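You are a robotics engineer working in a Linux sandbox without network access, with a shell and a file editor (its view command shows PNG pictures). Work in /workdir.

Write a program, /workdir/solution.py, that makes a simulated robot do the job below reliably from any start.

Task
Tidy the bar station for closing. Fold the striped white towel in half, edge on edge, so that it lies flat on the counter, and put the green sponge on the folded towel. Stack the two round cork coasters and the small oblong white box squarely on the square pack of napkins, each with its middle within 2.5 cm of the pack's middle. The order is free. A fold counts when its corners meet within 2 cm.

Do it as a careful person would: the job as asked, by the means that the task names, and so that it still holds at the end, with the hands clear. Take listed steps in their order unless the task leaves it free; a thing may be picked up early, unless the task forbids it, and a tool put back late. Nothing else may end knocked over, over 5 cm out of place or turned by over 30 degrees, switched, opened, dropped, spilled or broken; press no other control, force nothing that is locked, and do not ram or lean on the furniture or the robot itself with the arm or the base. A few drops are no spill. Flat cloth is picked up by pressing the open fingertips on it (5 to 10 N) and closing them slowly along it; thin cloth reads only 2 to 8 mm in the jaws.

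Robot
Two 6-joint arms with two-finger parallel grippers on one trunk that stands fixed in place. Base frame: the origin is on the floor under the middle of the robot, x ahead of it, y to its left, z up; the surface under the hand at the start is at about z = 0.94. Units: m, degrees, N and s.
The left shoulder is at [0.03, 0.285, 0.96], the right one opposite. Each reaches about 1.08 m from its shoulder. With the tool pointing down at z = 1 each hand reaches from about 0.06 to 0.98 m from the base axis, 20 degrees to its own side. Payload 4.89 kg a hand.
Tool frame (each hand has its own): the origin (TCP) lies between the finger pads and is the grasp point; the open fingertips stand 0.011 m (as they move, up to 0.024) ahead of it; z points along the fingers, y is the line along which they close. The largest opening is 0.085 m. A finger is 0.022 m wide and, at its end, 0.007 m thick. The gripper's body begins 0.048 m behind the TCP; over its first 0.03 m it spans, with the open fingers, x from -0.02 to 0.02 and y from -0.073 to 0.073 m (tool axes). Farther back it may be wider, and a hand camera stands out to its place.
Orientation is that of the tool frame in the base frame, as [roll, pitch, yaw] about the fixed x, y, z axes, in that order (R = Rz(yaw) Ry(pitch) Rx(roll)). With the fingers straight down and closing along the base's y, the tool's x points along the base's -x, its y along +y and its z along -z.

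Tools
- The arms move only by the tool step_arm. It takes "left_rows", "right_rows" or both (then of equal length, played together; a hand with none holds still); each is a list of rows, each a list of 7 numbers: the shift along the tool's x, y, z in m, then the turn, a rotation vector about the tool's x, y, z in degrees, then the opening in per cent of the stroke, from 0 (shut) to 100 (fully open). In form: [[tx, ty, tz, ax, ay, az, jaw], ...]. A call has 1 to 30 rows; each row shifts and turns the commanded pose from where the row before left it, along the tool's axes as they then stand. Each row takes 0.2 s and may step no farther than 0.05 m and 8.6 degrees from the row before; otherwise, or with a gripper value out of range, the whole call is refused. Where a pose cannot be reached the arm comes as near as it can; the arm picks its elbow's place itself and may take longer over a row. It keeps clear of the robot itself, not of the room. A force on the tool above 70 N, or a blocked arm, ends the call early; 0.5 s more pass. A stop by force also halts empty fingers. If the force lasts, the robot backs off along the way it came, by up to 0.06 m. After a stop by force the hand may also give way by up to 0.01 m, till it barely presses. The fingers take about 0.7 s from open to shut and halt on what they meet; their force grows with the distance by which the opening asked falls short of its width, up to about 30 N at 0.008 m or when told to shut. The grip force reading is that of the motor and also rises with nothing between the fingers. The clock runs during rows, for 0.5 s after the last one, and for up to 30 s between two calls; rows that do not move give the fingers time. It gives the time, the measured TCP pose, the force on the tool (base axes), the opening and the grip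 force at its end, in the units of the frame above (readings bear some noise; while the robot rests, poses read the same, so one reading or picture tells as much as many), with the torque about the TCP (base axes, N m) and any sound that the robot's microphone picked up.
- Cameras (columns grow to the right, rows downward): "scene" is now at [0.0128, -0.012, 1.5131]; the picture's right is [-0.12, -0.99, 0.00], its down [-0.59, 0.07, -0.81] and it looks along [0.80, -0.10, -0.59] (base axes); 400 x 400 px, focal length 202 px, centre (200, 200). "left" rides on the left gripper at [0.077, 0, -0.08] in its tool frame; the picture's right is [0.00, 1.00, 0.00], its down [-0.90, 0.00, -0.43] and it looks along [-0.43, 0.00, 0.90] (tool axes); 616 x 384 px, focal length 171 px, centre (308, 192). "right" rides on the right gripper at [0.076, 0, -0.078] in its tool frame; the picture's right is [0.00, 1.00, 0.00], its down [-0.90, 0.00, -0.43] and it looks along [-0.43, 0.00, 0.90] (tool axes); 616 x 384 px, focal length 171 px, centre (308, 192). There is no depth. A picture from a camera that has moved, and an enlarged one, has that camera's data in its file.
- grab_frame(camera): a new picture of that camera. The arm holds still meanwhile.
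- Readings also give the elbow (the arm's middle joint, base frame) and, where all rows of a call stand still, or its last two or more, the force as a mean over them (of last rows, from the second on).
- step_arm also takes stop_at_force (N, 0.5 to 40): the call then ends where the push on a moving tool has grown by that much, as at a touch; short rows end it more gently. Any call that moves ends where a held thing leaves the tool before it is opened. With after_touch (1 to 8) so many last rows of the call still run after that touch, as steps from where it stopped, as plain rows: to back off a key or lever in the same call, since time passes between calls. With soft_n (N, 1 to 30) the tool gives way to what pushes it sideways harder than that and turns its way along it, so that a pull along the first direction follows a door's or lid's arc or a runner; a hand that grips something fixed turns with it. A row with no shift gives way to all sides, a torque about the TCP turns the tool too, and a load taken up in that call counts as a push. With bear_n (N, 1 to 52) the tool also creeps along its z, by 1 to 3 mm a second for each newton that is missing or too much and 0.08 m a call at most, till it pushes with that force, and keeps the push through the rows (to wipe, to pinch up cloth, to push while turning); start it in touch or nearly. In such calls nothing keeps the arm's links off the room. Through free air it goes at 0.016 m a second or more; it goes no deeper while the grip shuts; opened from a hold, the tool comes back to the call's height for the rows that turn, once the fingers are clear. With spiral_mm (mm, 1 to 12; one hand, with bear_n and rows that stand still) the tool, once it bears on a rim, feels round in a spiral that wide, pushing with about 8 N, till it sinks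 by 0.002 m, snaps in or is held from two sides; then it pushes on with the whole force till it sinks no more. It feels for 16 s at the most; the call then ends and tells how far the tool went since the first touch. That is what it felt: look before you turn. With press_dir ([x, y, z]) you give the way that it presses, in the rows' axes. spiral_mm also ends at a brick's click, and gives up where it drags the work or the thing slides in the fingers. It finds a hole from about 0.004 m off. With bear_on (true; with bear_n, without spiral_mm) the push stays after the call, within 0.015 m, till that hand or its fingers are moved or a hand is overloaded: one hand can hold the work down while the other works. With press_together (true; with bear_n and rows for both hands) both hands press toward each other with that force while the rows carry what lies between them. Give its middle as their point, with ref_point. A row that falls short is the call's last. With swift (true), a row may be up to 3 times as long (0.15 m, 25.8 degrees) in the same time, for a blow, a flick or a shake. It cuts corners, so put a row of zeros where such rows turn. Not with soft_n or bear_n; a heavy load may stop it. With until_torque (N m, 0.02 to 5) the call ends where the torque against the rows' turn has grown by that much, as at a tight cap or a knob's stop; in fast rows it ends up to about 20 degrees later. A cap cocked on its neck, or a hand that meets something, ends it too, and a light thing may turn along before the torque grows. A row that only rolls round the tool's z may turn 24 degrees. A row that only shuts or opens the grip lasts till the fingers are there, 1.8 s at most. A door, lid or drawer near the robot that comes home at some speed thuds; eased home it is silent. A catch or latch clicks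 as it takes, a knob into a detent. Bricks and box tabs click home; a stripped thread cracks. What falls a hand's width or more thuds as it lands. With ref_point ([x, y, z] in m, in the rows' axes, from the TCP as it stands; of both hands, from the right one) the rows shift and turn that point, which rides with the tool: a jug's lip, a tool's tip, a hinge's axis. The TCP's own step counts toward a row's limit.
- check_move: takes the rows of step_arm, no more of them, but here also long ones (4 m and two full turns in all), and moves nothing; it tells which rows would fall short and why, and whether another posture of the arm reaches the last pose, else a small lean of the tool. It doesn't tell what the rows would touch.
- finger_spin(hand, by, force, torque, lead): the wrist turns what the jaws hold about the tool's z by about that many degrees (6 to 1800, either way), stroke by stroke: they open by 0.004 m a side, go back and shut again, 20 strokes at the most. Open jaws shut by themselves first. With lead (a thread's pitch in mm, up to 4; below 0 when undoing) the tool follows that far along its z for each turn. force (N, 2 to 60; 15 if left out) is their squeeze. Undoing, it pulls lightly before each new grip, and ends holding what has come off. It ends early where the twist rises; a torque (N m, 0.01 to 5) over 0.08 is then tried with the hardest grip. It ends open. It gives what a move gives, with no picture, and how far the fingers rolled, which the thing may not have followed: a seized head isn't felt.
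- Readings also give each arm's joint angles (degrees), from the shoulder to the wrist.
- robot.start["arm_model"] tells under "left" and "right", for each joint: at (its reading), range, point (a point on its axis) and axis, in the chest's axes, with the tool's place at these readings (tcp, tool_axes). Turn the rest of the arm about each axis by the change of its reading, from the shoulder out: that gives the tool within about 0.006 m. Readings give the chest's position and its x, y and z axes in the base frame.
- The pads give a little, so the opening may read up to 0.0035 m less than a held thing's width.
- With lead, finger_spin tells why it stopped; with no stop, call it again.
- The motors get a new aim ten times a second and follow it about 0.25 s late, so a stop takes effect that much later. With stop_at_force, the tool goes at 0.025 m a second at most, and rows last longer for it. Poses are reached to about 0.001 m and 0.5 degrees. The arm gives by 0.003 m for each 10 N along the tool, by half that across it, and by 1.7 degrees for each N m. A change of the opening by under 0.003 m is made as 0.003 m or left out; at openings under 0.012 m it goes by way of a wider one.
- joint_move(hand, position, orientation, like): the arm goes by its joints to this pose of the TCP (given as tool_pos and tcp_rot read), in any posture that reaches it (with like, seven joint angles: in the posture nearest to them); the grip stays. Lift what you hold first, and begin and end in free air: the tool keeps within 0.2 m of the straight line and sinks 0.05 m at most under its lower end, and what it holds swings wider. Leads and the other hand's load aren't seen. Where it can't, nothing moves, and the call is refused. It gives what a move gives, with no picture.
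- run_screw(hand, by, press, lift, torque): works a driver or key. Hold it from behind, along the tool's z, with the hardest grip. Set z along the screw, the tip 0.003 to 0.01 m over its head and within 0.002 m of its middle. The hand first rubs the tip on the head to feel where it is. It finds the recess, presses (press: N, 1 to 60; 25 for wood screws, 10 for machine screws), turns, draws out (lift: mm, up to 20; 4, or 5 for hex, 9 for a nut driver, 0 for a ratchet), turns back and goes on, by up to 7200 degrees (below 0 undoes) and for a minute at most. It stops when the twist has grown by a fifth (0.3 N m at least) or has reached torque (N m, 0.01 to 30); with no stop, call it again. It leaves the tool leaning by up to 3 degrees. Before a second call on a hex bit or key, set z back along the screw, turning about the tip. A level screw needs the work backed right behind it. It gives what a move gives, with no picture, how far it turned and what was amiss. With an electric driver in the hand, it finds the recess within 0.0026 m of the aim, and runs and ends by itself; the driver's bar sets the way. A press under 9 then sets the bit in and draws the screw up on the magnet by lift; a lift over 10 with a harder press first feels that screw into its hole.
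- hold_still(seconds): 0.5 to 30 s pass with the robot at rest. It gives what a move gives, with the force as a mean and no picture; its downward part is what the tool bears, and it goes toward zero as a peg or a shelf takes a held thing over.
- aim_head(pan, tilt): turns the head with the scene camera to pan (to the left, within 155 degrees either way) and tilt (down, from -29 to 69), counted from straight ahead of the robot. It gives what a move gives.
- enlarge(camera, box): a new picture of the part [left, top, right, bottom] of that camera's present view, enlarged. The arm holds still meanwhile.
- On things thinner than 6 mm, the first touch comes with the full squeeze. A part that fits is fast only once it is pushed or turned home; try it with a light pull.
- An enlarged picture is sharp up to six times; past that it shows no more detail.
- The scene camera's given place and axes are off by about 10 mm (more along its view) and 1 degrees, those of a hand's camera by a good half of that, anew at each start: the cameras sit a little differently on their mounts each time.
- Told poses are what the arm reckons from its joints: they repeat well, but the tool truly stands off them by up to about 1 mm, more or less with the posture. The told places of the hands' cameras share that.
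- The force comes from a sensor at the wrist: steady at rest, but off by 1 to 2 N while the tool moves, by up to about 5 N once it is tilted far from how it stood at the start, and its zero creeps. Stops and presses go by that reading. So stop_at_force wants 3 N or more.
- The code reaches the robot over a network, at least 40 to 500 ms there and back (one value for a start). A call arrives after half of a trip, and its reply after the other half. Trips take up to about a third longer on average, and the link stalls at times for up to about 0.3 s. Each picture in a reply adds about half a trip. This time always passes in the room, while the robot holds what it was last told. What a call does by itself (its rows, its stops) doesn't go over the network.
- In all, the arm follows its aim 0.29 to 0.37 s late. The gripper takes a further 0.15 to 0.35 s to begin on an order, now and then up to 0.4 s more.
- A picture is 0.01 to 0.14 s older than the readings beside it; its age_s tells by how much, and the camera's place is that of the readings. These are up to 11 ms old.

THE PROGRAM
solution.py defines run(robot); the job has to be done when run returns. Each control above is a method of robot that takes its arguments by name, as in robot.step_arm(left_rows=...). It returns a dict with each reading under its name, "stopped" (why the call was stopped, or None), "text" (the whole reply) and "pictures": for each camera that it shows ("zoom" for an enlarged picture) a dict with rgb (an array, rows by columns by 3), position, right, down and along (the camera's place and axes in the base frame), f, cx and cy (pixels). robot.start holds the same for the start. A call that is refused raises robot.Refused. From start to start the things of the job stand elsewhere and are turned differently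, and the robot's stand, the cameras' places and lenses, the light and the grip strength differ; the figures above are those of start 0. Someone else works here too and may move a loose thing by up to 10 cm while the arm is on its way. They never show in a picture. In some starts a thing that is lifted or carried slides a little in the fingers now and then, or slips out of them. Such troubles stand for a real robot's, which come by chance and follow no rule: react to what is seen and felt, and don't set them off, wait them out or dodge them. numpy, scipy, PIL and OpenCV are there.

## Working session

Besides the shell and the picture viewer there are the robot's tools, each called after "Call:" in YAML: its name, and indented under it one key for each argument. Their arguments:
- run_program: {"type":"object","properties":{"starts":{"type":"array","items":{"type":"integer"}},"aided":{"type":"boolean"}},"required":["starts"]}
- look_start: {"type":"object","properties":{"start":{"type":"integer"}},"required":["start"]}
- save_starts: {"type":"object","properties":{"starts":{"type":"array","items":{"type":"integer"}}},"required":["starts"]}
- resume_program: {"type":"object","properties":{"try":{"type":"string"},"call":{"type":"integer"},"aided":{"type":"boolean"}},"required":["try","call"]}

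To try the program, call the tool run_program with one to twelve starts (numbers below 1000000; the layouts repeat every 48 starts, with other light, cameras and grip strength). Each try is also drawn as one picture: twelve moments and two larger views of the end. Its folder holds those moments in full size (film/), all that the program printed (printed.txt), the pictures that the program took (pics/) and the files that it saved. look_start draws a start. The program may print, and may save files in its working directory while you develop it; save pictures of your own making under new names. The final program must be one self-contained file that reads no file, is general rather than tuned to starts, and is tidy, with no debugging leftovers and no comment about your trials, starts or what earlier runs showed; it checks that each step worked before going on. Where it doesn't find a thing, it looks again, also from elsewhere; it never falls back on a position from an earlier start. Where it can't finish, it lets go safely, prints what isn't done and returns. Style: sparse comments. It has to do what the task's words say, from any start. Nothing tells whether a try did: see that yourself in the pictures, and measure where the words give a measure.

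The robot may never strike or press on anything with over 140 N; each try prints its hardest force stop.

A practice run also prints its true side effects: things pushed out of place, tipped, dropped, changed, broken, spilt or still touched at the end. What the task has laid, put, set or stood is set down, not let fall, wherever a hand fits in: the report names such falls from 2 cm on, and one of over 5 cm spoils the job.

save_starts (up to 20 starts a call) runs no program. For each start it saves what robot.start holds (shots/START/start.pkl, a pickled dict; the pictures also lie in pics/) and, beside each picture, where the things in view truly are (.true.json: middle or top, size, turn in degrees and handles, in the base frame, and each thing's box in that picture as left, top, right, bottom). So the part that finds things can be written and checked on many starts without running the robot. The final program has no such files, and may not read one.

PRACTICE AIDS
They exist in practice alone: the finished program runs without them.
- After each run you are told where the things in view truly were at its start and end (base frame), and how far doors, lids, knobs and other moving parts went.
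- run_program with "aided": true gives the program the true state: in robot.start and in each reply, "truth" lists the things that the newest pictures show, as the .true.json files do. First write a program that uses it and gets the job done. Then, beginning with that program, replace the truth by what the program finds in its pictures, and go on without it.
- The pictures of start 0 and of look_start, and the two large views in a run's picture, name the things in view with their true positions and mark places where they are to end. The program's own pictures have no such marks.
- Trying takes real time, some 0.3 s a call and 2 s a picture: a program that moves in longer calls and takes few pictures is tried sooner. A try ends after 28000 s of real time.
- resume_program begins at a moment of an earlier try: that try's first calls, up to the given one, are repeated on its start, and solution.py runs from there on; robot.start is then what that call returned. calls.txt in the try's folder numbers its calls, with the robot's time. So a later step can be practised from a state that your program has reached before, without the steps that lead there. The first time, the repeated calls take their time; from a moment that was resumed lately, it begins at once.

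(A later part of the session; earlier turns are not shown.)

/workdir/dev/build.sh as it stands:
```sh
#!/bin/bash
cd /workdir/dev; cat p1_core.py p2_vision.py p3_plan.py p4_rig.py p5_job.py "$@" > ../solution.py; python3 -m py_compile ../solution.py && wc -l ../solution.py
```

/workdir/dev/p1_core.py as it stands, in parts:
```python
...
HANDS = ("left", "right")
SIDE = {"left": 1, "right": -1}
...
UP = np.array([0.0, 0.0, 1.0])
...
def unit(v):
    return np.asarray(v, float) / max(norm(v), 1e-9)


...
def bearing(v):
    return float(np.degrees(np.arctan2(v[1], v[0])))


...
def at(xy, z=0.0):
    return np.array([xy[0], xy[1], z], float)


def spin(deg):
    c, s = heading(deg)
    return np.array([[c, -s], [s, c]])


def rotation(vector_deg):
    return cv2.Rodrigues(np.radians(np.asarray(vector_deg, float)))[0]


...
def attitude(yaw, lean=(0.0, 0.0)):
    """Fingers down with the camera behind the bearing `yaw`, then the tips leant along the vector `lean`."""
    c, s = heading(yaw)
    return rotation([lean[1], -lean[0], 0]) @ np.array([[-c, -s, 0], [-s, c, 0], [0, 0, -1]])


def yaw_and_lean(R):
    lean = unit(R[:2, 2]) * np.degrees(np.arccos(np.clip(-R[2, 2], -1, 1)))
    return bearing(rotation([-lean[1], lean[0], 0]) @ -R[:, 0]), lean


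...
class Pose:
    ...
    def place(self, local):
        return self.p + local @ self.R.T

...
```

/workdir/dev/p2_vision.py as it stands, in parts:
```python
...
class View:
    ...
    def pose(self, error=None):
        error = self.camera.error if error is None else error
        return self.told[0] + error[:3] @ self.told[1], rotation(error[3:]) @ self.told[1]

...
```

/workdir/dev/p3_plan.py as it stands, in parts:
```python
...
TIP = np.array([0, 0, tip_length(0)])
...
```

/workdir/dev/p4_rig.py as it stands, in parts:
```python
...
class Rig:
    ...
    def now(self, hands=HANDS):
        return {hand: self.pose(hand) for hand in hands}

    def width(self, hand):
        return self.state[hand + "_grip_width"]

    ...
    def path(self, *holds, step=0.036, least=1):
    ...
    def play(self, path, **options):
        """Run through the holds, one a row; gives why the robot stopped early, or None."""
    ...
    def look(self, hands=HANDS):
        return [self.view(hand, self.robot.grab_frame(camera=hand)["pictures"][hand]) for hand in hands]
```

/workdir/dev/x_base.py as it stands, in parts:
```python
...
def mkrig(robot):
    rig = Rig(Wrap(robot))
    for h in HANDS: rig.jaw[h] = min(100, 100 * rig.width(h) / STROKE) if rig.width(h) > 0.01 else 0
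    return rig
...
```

```bash
cd /workdir/dev; cat > x15.py <<'E'

def run(robot):
    rig = mkrig(robot)
    for h in HANDS: rig.jaw[h] = 0
    start = rig.now(); tips = {h: p.place(TIP) for h, p in start.items()}
    across = unit(sum(yaw_and_lean(p.R)[1] for p in start.values())); line = spin(90) @ across
    def rep(tag):
        K = np.array([t for t in rig.state['truth'] if t['name'] == 'bar towel'][0]['own_corners']); out = []
        for h in HANDS:
            tip = rig.pose(h).place(TIP)
            i = sorted(range(4), key=lambda k: -SIDE[h] * K[k][:2] @ line)[:2]
            out.append(' '.join(f"c{k}({(K[k]-tip)[:2] @ across*100:+.1f},{(K[k]-tip)[2]*100:.1f})" for k in sorted(i)) + f" w{rig.width(h)*1000:.1f}")
        print(tag, ' '.join(out), (rig.state['stopped'] or '')[:30])
    def go(lean=22, yaw=0, roll=0, apart=0):
        hold = {}
        for h in HANDS:
            R = rotation(at(across) * roll * SIDE[h]) @ rotation(UP * -SIDE[h] * yaw) @ attitude(bearing(across) - SIDE[h] * 90, lean * across)
            hold[h] = Pose(tips[h] + at(SIDE[h] * apart * line, 0.025) - R @ TIP, R, 0)
        p = rig.path(hold, step=0.01, least=4); rig.play(p + p[-1:] * 4); rep(f'lean{lean} yaw{yaw} roll{roll} apart{apart}')
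    rig.look(); go()
    go(lean=0); go(lean=-20); go(lean=40); go(); go(yaw=20); go(yaw=-20); go(); go(roll=15); go(roll=-15); go()
    go(apart=-0.005); go(apart=-0.012); go(); go(apart=0.002); go(apart=0.004); go(apart=0.006); go()
E
./build.sh x_base.py x15.py
```

```text
1553 ../solution.py
```

Call:
resume_program:
  try: "049_start273"
  call: 25
  aided: true

```text
start 273: the program ran to its end; ended at 102 s after 20 calls; force stops 0; side effects: bar towel is still touched; picture: runs/055_start273/film.png
truly, at the start (base frame, m): bar towel middle [0.594, 0.181, 0.941], its own corners [[0.74, 0.023, 0.941], [0.742, 0.325, 0.941], [0.458, 0.333, 0.941], [0.456, 0.032, 0.943]], 100% lying open; coaster middle [0.724, -0.037, 0.943], turned 93.0 degrees; napkin pack middle [0.751, -0.168, 0.96], turned 177.0 degrees; coaster middle [0.562, -0.345, 0.943], turned -102.0 degrees; cocktail pick box middle [0.921, -0.104, 0.955], turned 90.0 degrees; sponge middle [1.081, 0.215, 0.956]; rinser plate middle [0.745, -0.338, 0.963], slid to -0.0 (shut 0.0, open 0.006); ice block middle [0.69, -0.558, 1.01], turned 85.0 degrees
truly, at the end (base frame, m): bar towel middle [0.67, 0.181, 1.051], its own corners [[0.665, 0.024, 0.987], [0.688, 0.324, 0.993], [0.676, 0.335, 0.985], [0.652, 0.038, 0.975]], 11% lying open; coaster middle [0.724, -0.037, 0.943], turned 93.0 degrees; napkin pack middle [0.751, -0.168, 0.96], turned 177.0 degrees; coaster middle [0.562, -0.345, 0.943], turned -102.0 degrees; cocktail pick box middle [0.921, -0.104, 0.955], turned 90.0 degrees; sponge middle [1.081, 0.215, 0.956]; rinser plate middle [0.745, -0.338, 0.963], slid to -0.0 (shut 0.0, open 0.006)
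truly, parts that move: rinser plate slides from 0 (shut) to 6 (open) mm: -0 at the start, -0 to -0 on the way, -0 at the end
lean22 yaw0 roll0 apart0 c1(+0.1,-11.8) c2(-2.3,-12.4) w2.4 c0(-0.0,-12.4) c3(-2.2,-13.4) w2.0 
lean0 yaw0 roll0 apart0 c1(+0.2,-11.8) c2(-3.2,-12.2) w2.4 c0(-0.3,-12.6) c3(-2.5,-13.4) w2.0 
lean-20 yaw0 roll0 apart0 c1(-0.5,-11.9) c2(-3.3,-12.1) w2.4 c0(-0.7,-12.7) c3(-2.7,-13.4) w2.0 
lean40 yaw0 roll0 apart0 c1(+0.7,-11.8) c2(-1.1,-12.7) w2.4 c0(+0.3,-12.4) c3(-1.9,-13.6) w2.0 
lean22 yaw0 roll0 apart0 c1(-0.0,-11.8) c2(-1.5,-12.6) w2.4 c0(-0.1,-12.5) c3(-2.1,-13.5) w2.0 
lean22 yaw20 roll0 apart0 c1(+0.5,-11.6) c2(-0.7,-12.6) w2.4 c0(+0.1,-12.5) c3(-0.7,-13.7) w2.0 
lean22 yaw-20 roll0 apart0 c1(+0.3,-11.9) c2(-3.0,-12.5) w2.4 c0(-1.3,-12.6) c3(-2.5,-13.4) w2.0 
lean22 yaw0 roll0 apart0 c1(-0.2,-11.8) c2(-1.6,-12.6) w2.4 c0(-0.1,-12.5) c3(-1.9,-13.6) w2.0 
lean22 yaw0 roll15 apart0 c1(-1.5,-11.8) c2(-2.2,-11.9) w2.4 c0(-0.4,-12.1) c3(-0.7,-13.9) w2.0 
lean22 yaw0 roll-15 apart0 c1(-0.7,-11.2) c2(-1.2,-13.1) w2.4 c0(+0.2,-12.7) c3(-2.6,-12.9) w2.0 
lean22 yaw0 roll0 apart0 c1(+0.3,-11.9) c2(-0.6,-12.6) w2.4 c0(-0.1,-12.5) c3(-1.4,-13.7) w2.0 
lean22 yaw0 roll0 apart-0.005 c1(+0.5,-11.7) c2(-0.6,-12.6) w2.4 c0(-1.1,-12.4) c3(-1.8,-13.6) w2.0 
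lean22 yaw0 roll0 apart-0.012 c1(+0.5,-11.6) c2(-1.3,-12.5) w2.4 c0(-0.4,-12.3) c3(-1.8,-13.5) w2.0 
lean22 yaw0 roll0 apart0 c1(+0.4,-11.9) c2(-0.5,-12.6) w2.4 c0(-0.1,-12.5) c3(-1.7,-13.6) w2.0 
lean22 yaw0 roll0 apart0.002 c1(+0.3,-11.9) c2(-0.3,-12.6) w2.4 c0(+0.1,-12.5) c3(-1.6,-13.6) w2.0 
lean22 yaw0 roll0 apart0.004 c1(+0.3,-12.0) c2(-0.2,-12.6) w2.4 c0(+0.2,-12.5) c3(-1.4,-13.7) w2.0 
lean22 yaw0 roll0 apart0.006 c1(+0.5,-12.0) c2(-0.0,-12.7) w2.4 c0(+0.1,-12.4) c3(-1.2,-13.6) w2.0 
lean22 yaw0 roll0 apart0 c1(+1.3,-11.9) c2(+0.1,-12.7) w2.4 c0(-0.2,-12.4) c3(-1.6,-13.6) w2.0
```

Call:
resume_program:
  try: "042_start228"
  call: 25
  aided: true

```text
start 228: the program ran to its end; ended at 107 s after 20 calls; force stops 0; side effects: bar towel is still touched; picture: runs/056_start228/film.png
truly, at the start (base frame, m): bar towel middle [0.544, 0.231, 0.941], its own corners [[0.69, 0.073, 0.941], [0.692, 0.375, 0.941], [0.408, 0.383, 0.941], [0.406, 0.082, 0.943]], 100% lying open; mixing counter top [0.76, -0.6, 0.94], turned 90.0 degrees; coaster middle [0.554, -0.171, 0.943], turned 112.0 degrees; napkin pack middle [0.902, -0.09, 0.96], turned 157.0 degrees; coaster middle [0.439, -0.34, 0.943], turned -177.0 degrees; cocktail pick box middle [0.881, 0.103, 0.955], turned 90.0 degrees; sponge middle [0.956, 0.255, 0.956]; rinser plate middle [0.695, -0.288, 0.963], slid to -0.0 (shut 0.0, open 0.006); ice block middle [0.64, -0.508, 1.01], turned 85.0 degrees; small shaker tin middle [0.775, -0.525, 1.183], turned 90.0 degrees; shaker tin middle [0.775, -0.525, 1.05], turned 90.0 degrees; cutting board middle [0.579, -0.584, 0.96], turned 92.0 degrees
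truly, at the end (base frame, m): bar towel middle [0.621, 0.227, 1.056], its own corners [[0.624, 0.073, 0.989], [0.628, 0.375, 0.99], [0.612, 0.374, 0.989], [0.617, 0.077, 0.989]], 9% lying open; coaster middle [0.554, -0.171, 0.943], turned 112.0 degrees; napkin pack middle [0.902, -0.09, 0.96], turned 157.0 degrees; coaster middle [0.439, -0.34, 0.943], turned -177.0 degrees; cocktail pick box middle [0.881, 0.103, 0.955], turned 90.0 degrees; sponge middle [0.956, 0.255, 0.956]; rinser plate middle [0.695, -0.288, 0.963], slid to -0.0 (shut 0.0, open 0.006)
truly, parts that move: rinser plate slides from 0 (shut) to 6 (open) mm: -0 at the start, -0 to -0 on the way, -0 at the end
lean22 yaw0 roll0 apart0 c1(+0.3,-12.3) c2(-3.0,-11.7) w2.1 c0(+1.2,-12.4) c3(+0.5,-12.2) w2.3 
lean0 yaw0 roll0 apart0 c1(+0.3,-12.4) c2(-2.1,-11.9) w2.1 c0(+1.0,-12.6) c3(+0.4,-12.2) w2.3 
lean-20 yaw0 roll0 apart0 c1(-0.2,-12.4) c2(-1.3,-12.0) w2.1 c0(+0.6,-12.6) c3(-0.2,-12.0) w2.3 
lean40 yaw0 roll0 apart0 c1(+0.4,-12.0) c2(-1.3,-12.2) w2.1 c0(+1.1,-12.1) c3(+0.5,-12.1) w2.3 
lean22 yaw0 roll0 apart0 c1(+0.7,-12.2) c2(-2.0,-12.1) w2.1 c0(+1.1,-12.3) c3(+0.4,-12.1) w2.3 
lean22 yaw20 roll0 apart0 c1(+1.7,-11.7) c2(+0.8,-12.1) w2.1 c0(+1.4,-12.4) c3(-0.2,-12.2) w2.3 
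lean22 yaw-20 roll0 apart0 c1(+0.2,-12.1) c2(-3.4,-11.9) w2.1 c0(+0.8,-12.3) c3(+0.1,-12.1) w2.3 
lean22 yaw0 roll0 apart0 c1(+0.8,-12.2) c2(-2.2,-12.0) w2.1 c0(+1.0,-12.4) c3(+0.4,-12.2) w2.3 
lean22 yaw0 roll15 apart0 c1(-1.1,-11.8) c2(-2.5,-11.4) w2.1 c0(+0.6,-11.7) c3(-0.3,-12.1) w2.3 
lean22 yaw0 roll-15 apart0 c1(+1.3,-11.8) c2(-0.9,-12.7) w2.1 c0(+2.8,-12.4) c3(+1.3,-11.9) w2.3 
lean22 yaw0 roll0 apart0 c1(+0.7,-12.2) c2(-2.0,-12.2) w2.1 c0(+1.0,-12.3) c3(+0.4,-12.1) w2.3 
lean22 yaw0 roll0 apart-0.005 c1(+0.9,-12.1) c2(-2.6,-12.0) w2.1 c0(+1.0,-12.3) c3(+0.1,-12.0) w2.3 
lean22 yaw0 roll0 apart-0.012 c1(+1.0,-11.9) c2(-2.9,-11.9) w2.1 c0(+1.6,-12.2) c3(+0.3,-12.0) w2.3 
lean22 yaw0 roll0 apart0 c1(+0.7,-12.2) c2(-2.0,-12.1) w2.1 c0(+0.9,-12.4) c3(+0.3,-12.1) w2.3 
lean22 yaw0 roll0 apart0.002 c1(+0.7,-12.2) c2(-1.5,-12.2) w2.1 c0(+1.1,-12.3) c3(+0.4,-12.2) w2.3 
lean22 yaw0 roll0 apart0.004 c1(+0.7,-12.2) c2(-1.1,-12.2) w2.1 c0(+1.1,-12.2) c3(+0.4,-12.2) w2.3 
lean22 yaw0 roll0 apart0.006 c1(+0.6,-12.1) c2(-0.7,-12.1) w2.1 c0(+1.1,-12.2) c3(+0.5,-12.2) w2.3 
lean22 yaw0 roll0 apart0 c1(+0.4,-12.2) c2(-1.2,-12.3) w2.1 c0(+1.0,-12.2) c3(+0.3,-12.2) w2.3
```

```bash
cd /workdir/dev; ./build.sh; cmp ../solution.py old/final_e.py && echo same; wc -l p*.py; cat build.sh; cat p3_plan.py
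```

```text
1473 ../solution.py
same
  227 p1_core.py
  294 p2_vision.py
  328 p3_plan.py
  133 p4_rig.py
  491 p5_job.py
 1473 total
#!/bin/bash
cd /workdir/dev; cat p1_core.py p2_vision.py p3_plan.py p4_rig.py p5_job.py "$@" > ../solution.py; python3 -m py_compile ../solution.py && wc -l ../solution.py


# ---------------------------------------------------------------- planning

FAIR, DEAR = 4.0, 8.0
PUSH_GAP = 0.006
PINCH_JAW, PINCH_INSET, PINCH_BIAS = 44, 0.023, 0.0015
# The hanging towel's way down, as (draw toward the robot, height of the fingertips).
LAY = ((0, 0.145), (0.005, 0.135), (0.08, 0.105), (0.13, 0.06), (0.165, 0.012))
TIP = np.array([0, 0, tip_length(0)])
SHUT_FINGERS = finger_edges(0, np.arange(0, 0.045, 0.001))


def standing(R, jaw, anchor, xy, z):
    """The pose that has the tool point `anchor` over xy and its lowest fingertip at z."""
    return Pose(at(xy - (R @ anchor)[:2], z - (finger_edges(jaw) @ R[2]).min()), R, jaw)


def beside(thing, R, way, foot_gap):
    """Shut fingers that just meet the thing's side when they move along `way` toward its middle."""
    height = SHUT_FINGERS @ R[2]
    points = SHUT_FINGERS[height < height.min() + thing.top - thing.foot - foot_gap]
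    ahead = points @ R[:2].T @ way
    lead = np.average(points, axis=0, weights=np.maximum(ahead - ahead.max() + 0.002, 0))
    ray = thing.xy - np.arange(0.02, 0.07, 0.0005)[:, None] * way
    rim = ray[np.abs(thing.outside(ray)).argmin()]
    return standing(R, 0, lead, rim - way * (ahead.max() - lead @ R[:2].T @ way), thing.foot + foot_gap)


def rim_holds(coaster):
    """Ways to clamp a coaster between the shut fingers of both hands, each with its cost."""
    for axis, lean in itertools.product(range(30, 151, 10), (0, 8, 15, 21, 26, 31, 36, 41)):
        line = heading(axis)
        hold = {}
        for hand in HANDS:
            way = -SIDE[hand] * line
            hold[hand] = beside(coaster, rotation(at(-lean * line)) @ attitude(bearing(way), 2.5 * way), way, 0.0005)
        yield lean / 80 + ((axis - 90) / 60) ** 2, hold


def side_holds(thing):
    """Ways to grip a block across its width with one hand, each with its cost."""
    jaw = 100 * (thing.size[1] - (0.015 if thing.kind == "sponge" else 0)) / STROKE
    anchor = np.array([0, 0, tip_length(jaw) - 0.01])
    for hand, flip, skew, lean, offset in itertools.product(HANDS, (0, 180), (0, 9, -9, 18, -18),
                                                            (0, 12, -12, 22, -22, 30, -30, 37, -37, 43, -43, 48, -48),
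                                                            (0, 0.012, 0.022)):
        line = heading(thing.yaw + skew)
        xy = thing.xy - np.copysign(offset, lean) * heading(thing.yaw)
        pose = standing(attitude(thing.yaw + skew + flip, lean * line), jaw, anchor, xy, thing.foot + 0.005)
        yield (lean / 60) ** 2 + (skew / 22) ** 2 + (offset / 0.03) ** 2 + abs(lean) / 200, {hand: pose}


def aligned(thing, hold):
    """The block as it lies once the jaws have squared it."""
    yaw = yaw_and_lean(next(iter(hold.values())).R)[0]
    return replace(thing, yaw=thing.yaw + wrap(yaw - thing.yaw, 180))


def loosened(hold, gap=0.009):
    """The hold as it stands before it takes the thing."""
    if len(hold) == 1:
        return with_jaw(hold, 100)
    line = unit(at(hold["left"].p - hold["right"].p))
    return {hand: pose.shifted(SIDE[hand] * gap * line) for hand, pose in hold.items()}


def swept(corners, shift):
    """Points on the edge of a quadrangle at some stages of a shift."""
    rim = np.vstack([np.linspace(a, b, 30) for a, b in zip(corners, np.roll(corners, 1, axis=0))])
    return rim + np.linspace(0, 1, 8)[:, None, None] * shift


class Scene:
    """What stands on the counter, and plans that keep within reach and clear of it."""

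    def __init__(self, arms, things, clutter):
        self.arms, self.things, self.barred = arms, things, []
        self.room = (ndimage.distance_transform_edt(~clutter) - ndimage.distance_transform_edt(clutter)) * AREA.step
        rims = np.rint(AREA.index(np.vstack([thing.outline()[0] for thing in things.values()]))).astype(np.int32)
        known = cv2.fillConvexPoly(np.zeros(clutter.shape, np.uint8), cv2.convexHull(rims[:, ::-1].copy()), 1)
        self.inside = (ndimage.distance_transform_edt(known) - ndimage.distance_transform_edt(1 - known)) * AREA.step

    def others(self, *names):
        return [thing for name, thing in self.things.items() if name not in names]

    def obstacles(self, name, thing):
        """The other things, but for those on which the thing lies."""
        return [other for other in self.others(name) if other.top > thing.foot + 0.002 or other.outside(thing.xy) > 0]

    def cost(self, hold, others):
        """How awkward the poses are: infinite out of reach or in a collision, high close to clutter."""
        total = 2.5 * sum(alike(hold, failed) for failed in self.barred)
        for hand, pose in hold.items():
            slack, roll, (*_, elbow) = self.arms[hand].solve(pose)
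            if slack < 0.005 or abs(roll) > 171 or self.arms[hand].solve(pose.back(0.03))[0] < 0.002:
                return np.inf
            total += 0.4 * np.exp(-slack / 0.015) + 0.3 * (roll / 170) ** 2
            total += 100 * max(min(0.33 - SIDE[hand] * elbow[1], -0.03 - elbow[0]), 0)
        balls = [self.arms[hand].spheres(pose) for hand, pose in hold.items()]
        gaps = []
        if len(balls) == 2:
            (a, ra), (b, rb) = balls
            gaps.append((np.linalg.norm(a[:, None] - b, axis=-1) - ra[:, None] - rb).min())
        for pose, (centres, radii) in zip(hold.values(), balls):
            gaps.append((centres[:, 2] - radii).min() - COUNTER)
            skin = pose.place(np.vstack([finger_edges(pose.jaw, (0, 0.01, 0.02)), *gripper_parts(pose.jaw)]))
            points, size = np.vstack([skin, centres]), np.concatenate([np.zeros(len(skin)), radii])
            gaps += [(np.maximum(thing.outside(points), points[:, 2] - thing.top) - size).min() for thing in others]
            clutter = (np.maximum(AREA.read(self.room, points), points[:, 2] - COUNTER - 0.045) - size).min()
            total += np.logaddexp(0, (0.006 - clutter) / 0.003) / 2
            # Clutter may be tall, so the arm keeps over the part of the counter that the job takes up.
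            astray = np.minimum(-AREA.read(self.inside, centres), 0.2 - 3 * AREA.read(self.room, centres))
            total += 70 * max(astray.max() - 0.05, 0) ** 2
        return np.inf if min(gaps) < 0.002 else total + np.exp(-np.array(gaps) / 0.004).sum()

    def carrier(self, name, goals, base=(), thing=None):
        """A function that gives, for a place of the thing, the cheapest (cost, hold, goal) to bring it to a goal."""
        thing = thing or self.things[name]
        others = self.obstacles(name, thing)
        holds = sorted((rim_holds if thing.kind == "coaster" else side_holds)(thing), key=lambda option: option[0])
        beyond, endings = self.others(name, *base), {}

        def ending(hold):
            gripped = thing if thing.kind == "coaster" else aligned(thing, hold)
            options = [(np.inf, None)]
            for price, goal in goals:
                turn = self.turn(hold, gripped, goal)
                price += (turn / 150) ** 2
                if price < min(option[0] for option in options):
                    goal = replace(goal, yaw=gripped.yaw + turn)
                    options.append((price + self.cost(loosened(carried(hold, gripped, goal)), beyond), goal))
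            return min(options, key=lambda option: option[0])

        def plan(xy, limit=DEAR):
            best = limit, None, None
            for k, (price, hold) in enumerate(holds):
                if price >= best[0]:
                    break
                if price + endings.get(k, (0,))[0] >= best[0]:
                    continue
                there = shifted(hold, at(xy - thing.xy))
                price += self.cost(loosened(there), others)
                if price < best[0] and np.isfinite(self.cost(there, ())):
                    if k not in endings:
                        endings[k] = ending(hold)
                    if price + endings[k][0] < best[0]:
                        best = price + endings[k][0], there, endings[k][1]
            return best if best[1] else None

        return plan

    def turn(self, hold, thing, goal):
        """The turn from the thing's yaw to the goal's that stays within the range of the last joint."""
        turn = wrap(goal.yaw - thing.yaw)
        if len(hold) == 2:
            return turn
        (hand, pose), = hold.items()
        roll = self.arms[hand].solve(carried(hold, thing, goal)[hand])[1] - self.arms[hand].solve(pose)[1]
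        return roll + wrap(turn - roll)

    def clearance(self, points, others):
        """Free distance round points on the counter."""
        return np.min([AREA.read(self.room, points)] + [thing.outside(points) for thing in others], axis=0)

    def spots(self, name):
        """Free places on the known counter, nearest to the middle of the reach first."""
        points = AREA.xy[::10, ::10].reshape(-1, 2)
        free = np.minimum(self.clearance(points, self.others(name)), AREA.read(self.inside, points) + 0.03)
        keep = free > self.things[name].radius + 0.01
        return points[keep][np.argsort(np.linalg.norm(points[keep] - (0.72, 0), axis=1) - 3 * np.minimum(free[keep], 0.1))]

    def pusher(self, name, xy, way, length):
        """The cheapest (cost, hold) that pushes the thing from xy along `way`."""
        thing, others, best = replace(self.things[name], xy=xy), self.others(name), (DEAR, None)
        for lean, aside, hand in itertools.product((0, 15, 25, 33, 39, 44, 48), (0, 25, -25, 45, -45), HANDS):
            arm, price = self.arms[hand], (lean / 50) ** 2 + (aside / 100) ** 2
            slant = lean * spin(aside) @ arm.outward(xy)
            probe = standing(attitude(0, slant), 0, TIP, xy - 0.04 * way, COUNTER)
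            if price >= best[0] or (aside and not lean) or arm.solve(probe)[0] < 0:
                continue
            for quarter in (90, 270, 0, 180):
                hold = {hand: beside(thing, attitude(bearing(way) + quarter, slant), way, 0.001 if thing.kind == "coaster" else 0.006)}
                worst = price + 0.1 * (quarter % 180 == 0)
                for distance in (-PUSH_GAP, length):
                    worst += self.cost(shifted(hold, at(distance * way)), others) / 2 if worst < best[0] else 0
                if worst < best[0] and arm.spheres(hold[hand])[0][0, 2] > thing.top + 0.03:
                    best = worst, hold
        return best

    def push_plan(self, name, plan):
        """The first of the cheapest pushes after which `plan` finds a way: (hold, way, length), or None."""
        thing, others = self.things[name], self.others(name)
        near = sorted(self.spots(name), key=lambda xy: norm(xy - thing.xy))
        havens = np.array(list(itertools.islice((xy for xy in near if plan(xy, FAIR / 2)), 6)))
        queue, seen, ticket = [], set(), itertools.count()

        def add(spent, xy, first, move=None):
            rest = 45 * np.linalg.norm(havens - xy, axis=1).min()
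            heapq.heappush(queue, (spent + rest, next(ticket), spent, xy, first, move))

        if len(havens):
            add(0, thing.xy, None)
        while queue and len(seen) < 60:
            *_, spent, xy, first, move = heapq.heappop(queue)
            cell = tuple(np.rint(xy / 0.015))
            if cell in seen:
                continue
            if move:
                price, hold = self.pusher(name, *move)
                if hold:
                    add(spent + price, xy, first or (hold, *move[1:]))
                continue
            seen.add(cell)
            if first and plan(xy, FAIR):
                return first
            for way, length in itertools.product(heading(np.arange(0, 360, 15)).T, (0.035, 0.06, 0.09)):
                track = xy + np.linspace(0, length, 6)[:, None] * way
                free = self.clearance(track, others) - thing.half[0], AREA.read(self.inside, track) - thing.half[1] + 0.025
                if all(f.min() >= min(0.008, f[0] - 0.003) for f in free):
                    add(spent + 1, track[-1], first, (xy, way, length))
        return None

    def relay(self, name, goals, base):
        """A carry to a free place from which the thing can be brought to a goal: (cost, hold, goal), or None."""
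        thing = self.things[name]
        if not self.carrier(name, [(0, thing)], base)(thing.xy):
            return None
        for xy, yaw in itertools.product(self.spots(name)[:24:4], (0, 30, -30, 90)):
            halt = replace(thing, xy=xy, yaw=yaw, foot=COUNTER)
            if self.carrier(name, goals, base, halt)(xy, FAIR):
                if found := self.carrier(name, [(0, halt), (0, replace(halt, yaw=yaw + 180))])(thing.xy):
                    return found
        return None

    def raised(self, hold, thing, others):
        """The hold lifted just so far that the hands and the thing in them pass over what stands near."""
        balls = [self.arms[hand].spheres(pose) for hand, pose in hold.items()]
        rim = thing.outline(3)[0]
        points = np.vstack([np.column_stack([rim, np.full(len(rim), thing.foot)])]
                           + [pose.place(np.vstack(gripper_parts(pose.jaw))) for pose in hold.values()]
                           + [centres - UP * radii[:, None] for centres, radii in balls])
        ridges = [(other.top + 0.013, other.outside(points)) for other in others]
        ridges.append((COUNTER + 0.05, AREA.read(self.room, points)))
        lift = max((top - 0.5 * np.maximum(distance - 0.03, 0) - points[:, 2]).max() for top, distance in ridges)
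        return shifted(hold, UP * max(lift, COUNTER + 0.024 - thing.foot))

    def middle_line(self, corners):
        """The places of the two pinches on the towel's line of folding, and the direction across that line."""
        spans = [(a + b - c - d) / 2 for a, b, c, d in (np.roll(corners, k, axis=0) for k in (0, 1))]
        depth, width = sorted(spans, key=lambda span: abs(unit(span)[1]))
        line = unit(unit(width) * np.sign(width[1]) + 4 * spin(90) @ unit(depth) * np.sign(depth[0]))
        across, reach = spin(-90) @ line, norm(width) / 2 - PINCH_INSET
        return {hand: corners.mean(axis=0) + SIDE[hand] * reach * line + PINCH_BIAS * across for hand in HANDS}, across

    def strain(self, corners):
        """How far the towel's middle lies beyond the easy reach of upright fingers."""
        poses = {hand: standing(attitude(0), 0, TIP, xy, COUNTER) for hand, xy in self.middle_line(corners)[0].items()}
        return max(0.03 - min(self.arms[hand].solve(pose)[0] for hand, pose in poses.items()), 0)

    def pulls(self, corners, others):
        """The shifts that ease the strain and keep the towel clear of the others, best first."""
        across, now = self.middle_line(corners)[1], self.strain(corners)
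        inward = -np.sign(corners[:, 1].mean()) * spin(90) @ across
        shifts = [aside * inward - back * across for back in np.arange(0, 0.2, 0.01) for aside in np.arange(0, 0.15, 0.01)]
        scored = [(self.strain(corners + shift) + 0.05 * norm(shift), shift) for shift in shifts if now > 0.012]
        for strain, shift in sorted(scored, key=lambda option: option[0]):
            if strain > now - 0.012:
                break
            free = self.clearance(swept(corners, shift), others).min(axis=1)
            if free.min() >= min(0.01, free[0]):
                yield shift

    def hindrance(self, corners):
        """A loose thing that keeps the towel from being drawn within reach, and goals for it out of the way, or None."""
        free, best = (next(self.pulls(corners, others), np.zeros(2)) for others in (self.others("towel"), [self.things["pack"]]))
        if self.strain(corners + free) < max(self.strain(corners + best) + 0.006, 0.018):
            return None
        track = swept(corners, best).reshape(-1, 2)
        name = min((name for name in self.things if name not in ("towel", "pack")), key=lambda n: self.things[n].outside(track).min())
        thing = self.things[name]
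        spots = [xy for xy in self.spots(name) if np.linalg.norm(track - xy, axis=1).min() > thing.radius + 0.03]
        return name, [(2 * norm(xy - thing.xy), replace(thing, xy=xy)) for xy in spots[:12]]

    def pull_plan(self, corners):
        """A drag by the near hem that brings the towel's middle within easy reach: (hold, shift), or None."""
        across = self.middle_line(corners)[1]
        line, others = spin(90) @ across, self.others("towel")
        hem = sorted(sorted(corners, key=lambda xy: xy @ across)[:2], key=lambda xy: -xy @ line)
        for shift in self.pulls(corners, others):
            hold = {}
            for hand, corner in zip(HANDS, hem):
                xy, yaw = corner + 0.03 * across - SIDE[hand] * 0.04 * line, bearing(-SIDE[hand] * line)
                poses = [standing(attitude(yaw, lean * self.arms[hand].outward(xy)), 0, TIP, xy, COUNTER) for lean in range(0, 40, 5)]
                hold[hand] = next((pose for pose in poses if self.arms[hand].solve(pose)[0] > 0.012), poses[-1])
            if self.cost(hold, others) + self.cost(shifted(hold, at(shift)), others) < DEAR:
                return hold, shift
        return None

    def pinch_plan(self, corners):
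        """Poses that pinch the towel at both ends of its middle line, as upright as the reach allows."""
        places, across = self.middle_line(corners)
        hold = {}
        for hand, xy in places.items():
            options = []
            for skew, lean in itertools.product(range(0, 61, 10), range(0, 41, 5)):
                yaw = bearing(across) - SIDE[hand] * (90 - skew)
                pose = standing(attitude(yaw, lean * heading(yaw)), PINCH_JAW + 0.25 * lean, TIP, xy, COUNTER)
                options.append((skew / 40 + lean / 40 + self.cost({hand: pose}, self.others("towel")), pose))
            hold[hand] = min(options, key=lambda option: option[0])[1]
        if not np.isfinite(self.cost(hold, self.others("towel"))):
            raise Trouble("the towel is out of reach")
        return hold

    def lay_plan(self, corners):
        """The holds by which the pinched towel is raised till it hangs double and is drawn down toward the robot."""
        places, across = self.middle_line(corners)
        options = []
        for lean, ahead in itertools.product((22, 29, 36, 12), (0.07, 0.035, 0, -0.03)):
            way = [{hand: standing(attitude(bearing(across) - SIDE[hand] * 90, lean * across), 0, TIP,
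                                   xy + (ahead - draw) * across, COUNTER + height) for hand, xy in places.items()}
                   for draw, height in LAY]
            price = abs(lean - 22) / 20 + np.interp(ahead, (-0.03, 0.035, 0.07), (5, 0.2, 0))
            options.append((price + sum(self.cost(way[k], self.others("towel")) for k in (0, -1)), way))
        price, way = min(options, key=lambda option: option[0])
        if not np.isfinite(price):
            raise Trouble("there is no room to lay the towel down")
        return way
```

```bash
cd /workdir/dev; cat p1_core.py p4_rig.py
```

```text
"""Close the bar station: fold the towel, put the sponge on it, stack coasters and box on the napkins."""
import heapq
import itertools
from contextlib import suppress
from dataclasses import dataclass, replace

import cv2
import numpy as np
from scipy import ndimage, optimize
from scipy.spatial.transform import Rotation

HANDS = ("left", "right")
SIDE = {"left": 1, "right": -1}
OTHER = {"left": "right", "right": "left"}
UP = np.array([0.0, 0.0, 1.0])
COUNTER = 0.94
STROKE = 0.085
SIZE = {"coaster": (0.1, 0.1, 0.006), "pack": (0.085, 0.085, 0.04), "box": (0.1, 0.06, 0.03), "sponge": (0.09, 0.06, 0.031)}


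class Trouble(Exception):
    """A step did not go as planned."""


# ---------------------------------------------------------------- geometry

def norm(v):
    return float(np.sqrt(np.dot(v, v)))


def unit(v):
    return np.asarray(v, float) / max(norm(v), 1e-9)


def heading(deg):
    return np.array([np.cos(np.radians(deg)), np.sin(np.radians(deg))])


def bearing(v):
    return float(np.degrees(np.arctan2(v[1], v[0])))


def wrap(deg, period=360):
    return (deg + period / 2) % period - period / 2


def at(xy, z=0.0):
    return np.array([xy[0], xy[1], z], float)


def spin(deg):
    c, s = heading(deg)
    return np.array([[c, -s], [s, c]])


def rotation(vector_deg):
    return cv2.Rodrigues(np.radians(np.asarray(vector_deg, float)))[0]


def rotation_vector(R):
    return Rotation.from_matrix(R).as_rotvec(degrees=True)


def attitude(yaw, lean=(0.0, 0.0)):
    """Fingers down with the camera behind the bearing `yaw`, then the tips leant along the vector `lean`."""
    c, s = heading(yaw)
    return rotation([lean[1], -lean[0], 0]) @ np.array([[-c, -s, 0], [-s, c, 0], [0, 0, -1]])


def yaw_and_lean(R):
    lean = unit(R[:2, 2]) * np.degrees(np.arccos(np.clip(-R[2, 2], -1, 1)))
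    return bearing(rotation([-lean[1], lean[0], 0]) @ -R[:, 0]), lean


def tip_length(jaw):
    return float(np.interp(jaw, [0, 25, 50, 75, 100], [0.0237, 0.0242, 0.0221, 0.0182, 0.011]))


def cuboid(xs, ys, zs):
    return np.array(list(itertools.product(xs, ys, zs)))


def finger_edges(jaw, depths=(0,)):
    """Points on the fingers' edges in the tool frame, at these depths behind the tips."""
    half, tip = STROKE * jaw / 200, tip_length(jaw)
    return np.array([(x, side * y, tip - d) for d in depths for x in (-0.011, 0.011) for side in (-1, 1)
                     for y in (half, half + 0.005 + 0.1 * d)])


def gripper_parts(jaw):
    """Convex parts of the gripper in its tool frame, each given by its corners."""
    half, tip = STROKE * jaw / 200, tip_length(jaw)
    parts = [cuboid((-0.03, 0.03), (-0.04, 0.04), (-0.056, -0.075))]
    for s in (-1, 1):
        knuckle = cuboid((-0.016, 0.016), (s * half, s * (half + 0.025)), (tip - 0.045,))
        parts.append(np.vstack([cuboid((-0.011, 0.011), (s * half, s * (half + 0.007)), (tip,)), knuckle]))
        parts.append(np.vstack([knuckle, cuboid((-0.02, 0.02), (s * 0.01, s * (0.063 + half / 4)), (-0.06, -0.078))]))
    return parts


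@dataclass
class Pose:
    p: np.ndarray
    R: np.ndarray
    jaw: float = 100.0

    def shifted(self, shift):
        return replace(self, p=self.p + shift)

    def back(self, distance):
        return self.shifted(-distance * self.R[:, 2])

    def place(self, local):
        return self.p + local @ self.R.T

    @property
    def lowest(self):
        return self.place(finger_edges(self.jaw))[:, 2].min()


@dataclass
class Thing:
    kind: str
    xy: np.ndarray
    yaw: float = 0.0
    foot: float = COUNTER
    size: tuple = None

    def __post_init__(self):
        self.size = self.size or SIZE[self.kind]
        self.top = self.foot + self.size[2]
        self.half = np.array(self.size[:2]) / 2
        self.radius = self.half[0] if self.kind == "coaster" else norm(self.half)

    def outside(self, points):
        """Distance of points from the footprint, below zero within it."""
        local = (np.asarray(points)[..., :2] - self.xy) @ spin(self.yaw)
        if self.kind == "coaster":
            return np.linalg.norm(local, axis=-1) - self.radius
        over = np.abs(local) - self.half
        return np.linalg.norm(np.maximum(over, 0), axis=-1) + np.minimum(over.max(axis=-1), 0)

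    def outline(self, count=12):
        """Points along the edge and their outward normals."""
        if self.kind == "coaster":
            normals = heading(np.arange(4 * count) * 90 / count).T
            return self.xy + normals * self.radius, normals
        normals = np.repeat([(1.0, 0), (0, 1), (-1, 0), (0, -1)], count, axis=0)
        points = self.half * (normals + np.abs(normals[:, ::-1]) * np.tile(np.linspace(-0.85, 0.85, count), 4)[:, None])
        return self.xy + points @ spin(self.yaw).T, normals @ spin(self.yaw).T


def carried(hold, thing, goal):
    """The poses that the hands of a hold take when they have brought the thing to the goal."""
    turn = rotation(UP * (goal.yaw - thing.yaw))
    return {hand: Pose(at(goal.xy, goal.foot) + turn @ (pose.p - at(thing.xy, thing.foot)), turn @ pose.R, pose.jaw)
            for hand, pose in hold.items()}


def borne(hold, thing, now):
    """Where the thing is when the hands that took it in `hold` stand as in `now`."""
    turn = bearing(sum(now[hand].R @ hold[hand].R[0] for hand in hold))
    before, after = (np.mean([pose.p for pose in poses.values()], axis=0) for poses in (hold, now))
    place = after + rotation(UP * turn) @ (at(thing.xy, thing.foot) - before)
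    return replace(thing, xy=place[:2], yaw=thing.yaw + turn, foot=place[2])


def shifted(hold, shift):
    return {hand: pose.shifted(shift) for hand, pose in hold.items()}


def backed(hold, distance):
    """The hold drawn back along its mean tool axis."""
    return shifted(hold, -distance * unit(sum(pose.R[:, 2] for pose in hold.values())))


def with_jaw(hold, jaw):
    return {hand: replace(pose, jaw=jaw) for hand, pose in hold.items()}


def above(hold):
    """From here the open hands see the place of the hold and go down to it."""
    return with_jaw(shifted(backed(hold, 0.05), 0.075 * UP), 100)


def alike(a, b):
    return a.keys() == b.keys() and all(norm(a[h].p - b[h].p) < 0.03 and norm(rotation_vector(a[h].R.T @ b[h].R)) < 13 for h in a)


class Arm:
    """Closed-form model of one arm with its elbow up."""

    def __init__(self, start, hand):
        model = start["arm_model"][hand]
        points, axes = np.array(model["point"]), np.array(model["axis"])
        self.side = SIDE[hand]
        self.base = points[0] + start["chest position"]
        self.upper, self.fore = (norm(np.cross(points[b] - points[a], axes[1])) for a, b in ((1, 3), (3, 4)))
        self.offset = abs((points[6] - points[0]) @ axes[1])
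        self.neck = abs((points[6] - points[5]) @ axes[5])
        self.tool = abs((model["tcp"] - points[5]) @ axes[6])

    def solve(self, pose):
        """Reach to spare, angle of the last joint, and the chain of links from the gripper to the elbow."""
        R = pose.R
        wrist = pose.p - self.tool * R[:, 2]
        d = wrist - self.base
        azimuth = np.arctan2(d[1], d[0]) + self.side * np.arcsin(min(1, self.offset / norm(d[:2])))
        out = np.array([np.cos(azimuth), np.sin(azimuth), 0])
        neck = unit(out * -R[2, 2] + UP * (R[:, 2] @ out))
        second = wrist - self.neck * neck
        first = second + self.side * self.offset * np.array([-out[1], out[0], 0])
        u, v = (first - self.base) @ out, first[2] - self.base[2]
        span = np.hypot(u, v)
        rise = np.arctan2(v, u) + np.arccos(min(1, (self.upper ** 2 + span ** 2 - self.fore ** 2) / (2 * self.upper * span)))
        elbow = self.base + self.upper * (np.cos(rise) * out + np.sin(rise) * UP)
        roll = np.degrees(np.arctan2(-R[:, 1] @ neck, -R[:, 0] @ neck))
        return self.upper + self.fore - span, roll, (pose.p - 0.09 * R[:, 2], wrist, second, first, elbow)

    def spheres(self, pose):
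        """Centres and radii of balls that cover the camera and the arm from the gripper's body to the elbow."""
        chain = self.solve(pose)[2]
        centres = [a + (b - a) * k / n for a, b, n in zip(chain, chain[1:], (5, 2, 3, 8)) for k in range(n)]
        return np.array([pose.place(np.array([0.075, 0, -0.09]))] + centres), np.repeat([0.028, 0.042, 0.05, 0.055], [1, 5, 2, 11])

    def outward(self, xy):
        return unit(np.asarray(xy)[:2] - self.base[:2])


# ---------------------------------------------------------------- motion

AIRY = COUNTER + 0.135


class Rig:
    """The robot, moved by poses in the base frame. A hold is a dict of poses by hand."""

    def __init__(self, robot):
        self.robot, self.state = robot, robot.start
        self.arms = {hand: Arm(robot.start, hand) for hand in HANDS}
        self.cameras = {hand: Camera() for hand in HANDS}
        self.jaw = dict.fromkeys(HANDS, 100.0)

    def pose(self, hand):
        R = Rotation.from_euler("xyz", self.state[hand + "_tcp_rot"], degrees=True).as_matrix()
        return Pose(np.array(self.state[hand + "_tool_pos"]), R, self.jaw[hand])

    def now(self, hands=HANDS):
        return {hand: self.pose(hand) for hand in hands}

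    def width(self, hand):
        return self.state[hand + "_grip_width"]

    def clamp_force(self):
        """The mean push on the two tools toward their cameras' side."""
        return np.mean([self.pose(hand).R[:, 0] @ self.state[hand + "_force"] for hand in HANDS])

    def within(self, hold):
        """The hold, drawn toward the robot as far as the reach demands."""
        for hand in list(hold) * 4:
            lack = 0.004 - self.arms[hand].solve(hold[hand])[0]
            if lack > 0:
                hold = shifted(hold, -at(lack * self.arms[hand].outward(hold[hand].p)))
        return hold

    def between(self, hand, a, b):
        """A function for the poses from a to b, and the angle turned; the last joint never passes its stop."""
        (yaw, lean), (yaw_b, lean_b) = yaw_and_lean(a.R), yaw_and_lean(b.R)
        roll = self.arms[hand].solve(b)[1] - self.arms[hand].solve(a)[1]
        turn = roll + wrap(yaw_b - yaw - roll)

        def pose(t):
            return Pose(a.p + t * (b.p - a.p), attitude(yaw + t * turn, lean + t * (lean_b - lean)), a.jaw + t * (b.jaw - a.jaw))

        return pose, abs(turn) + norm(lean_b - lean)

    def path(self, *holds, step=0.036, least=1):
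        path, last = [], self.now(holds[0])
        for hold in holds:
            legs = {hand: self.between(hand, last[hand], hold[hand]) for hand in hold}
            count = int(np.ceil(max(least, *(max(norm(hold[h].p - last[h].p) / step, legs[h][1] / 8) for h in hold))))
            path += [{hand: legs[hand][0](k / count) for hand in hold} for k in range(1, count + 1)]
            last = hold
        return path

    def play(self, path, **options):
        """Run through the holds, one a row; gives why the robot stopped early, or None."""
        rows = {}
        for hand in path[0]:
            poses = [self.pose(hand)] + [hold[hand] for hold in path]
            rows[hand] = np.array([[*(a.R.T @ (b.p - a.p)), *rotation_vector(a.R.T @ b.R), np.clip(b.jaw, 0, 100)]
                                   for a, b in zip(poses, poses[1:])]).tolist()
        for k in range(0, len(path), 30):
            try:
                self.state = self.robot.step_arm(**{hand + "_rows": rows[hand][k:k + 30] for hand in rows}, **options)
            except self.robot.Refused as refusal:
                raise Trouble(f"a move was refused: {refusal}")
            self.jaw.update({hand: rows[hand][k:k + 30][-1][6] for hand in rows})
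            if self.state["stopped"]:
                return self.state["stopped"]
        return None

    def miss(self, hold):
        return max(norm(self.pose(hand).p - pose.p) for hand, pose in hold.items())

    def follow(self, path, **options):
        path = [self.within(hold) for hold in path]
        stopped = self.play(path + path[-1:], **options)
        if stopped or self.miss(path[-1]) > 0.012:
            raise Trouble(f"a move fell short: {stopped or 'the pose was not reached'}")

    def move(self, *holds, step=0.036, least=1, **options):
        self.follow(self.path(*holds, step=step, least=least), **options)

    def feel(self, hold, force=4):
        """Go slowly until something is touched; gives the distance left."""
        self.play(self.path(hold, step=0.004), stop_at_force=force)
        return self.miss(hold)

    def touch_down(self, hold, depth):
        """Lower one hand after the other till it touches; gives the greatest height left above the hold."""
        for hand, pose in hold.items():
            self.feel({hand: pose.shifted(-depth * UP)})
        return max(self.pose(hand).p[2] - pose.p[2] for hand, pose in hold.items())

    def grip(self, hands, jaw, rows=4):
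        self.play([with_jaw(self.now(hands), jaw)] * rows)

    def travel(self, hold):
        """Go through free air, above all that stands on the counter; a hand that is not named parks."""
        idle = {hand: self.parked(hand) for hand in HANDS if hand not in hold}
        idle = {hand: pose for hand, pose in idle.items() if self.miss({hand: pose}) > 0.02}
        hold = {hand: self.within({hand: pose})[hand] for hand, pose in {**hold, **idle}.items()}
        stages = [hold]
        if self.miss(hold) > 0.05 or any(self.between(h, self.pose(h), hold[h])[1] > 15 for h in hold):
            stages[:0] = [{hand: pose.shifted(UP * max(0, AIRY - pose.lowest)) for hand, pose in end.items()}
                          for end in (self.now(hold), hold)]
        path = [{hand: self.within({hand: pose})[hand] for hand, pose in stage.items()} for stage in self.path(*stages)]
        if idle and len(idle) < len(hold) and min(map(self.apart, path)) < 0.03:
            self.travel({**self.now(), **idle})
            return self.travel({hand: pose for hand, pose in hold.items() if hand not in idle})
        self.follow(path)

    def apart(self, hold):
        (a, ra), (b, rb) = (self.arms[hand].spheres(hold[hand]) for hand in HANDS)
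        return (np.linalg.norm(a[:, None] - b, axis=-1) - ra[:, None] - rb).min()

    def parked(self, hand):
        return Pose(np.array([0.36, SIDE[hand] * 0.4, 1.2]), attitude(0))

    def view(self, hand, picture):
        """The picture with the hand and the other arm masked out."""
        view = View(picture, self.cameras[hand])
        for part in gripper_parts(min(100, 100 * self.width(hand) / STROKE)):
            view.hide_hull(self.pose(hand).place(part))
        view.hide_balls(*self.arms[OTHER[hand]].spheres(self.pose(OTHER[hand])))
        return view

    def look(self, hands=HANDS):
        return [self.view(hand, self.robot.grab_frame(camera=hand)["pictures"][hand]) for hand in hands]
```

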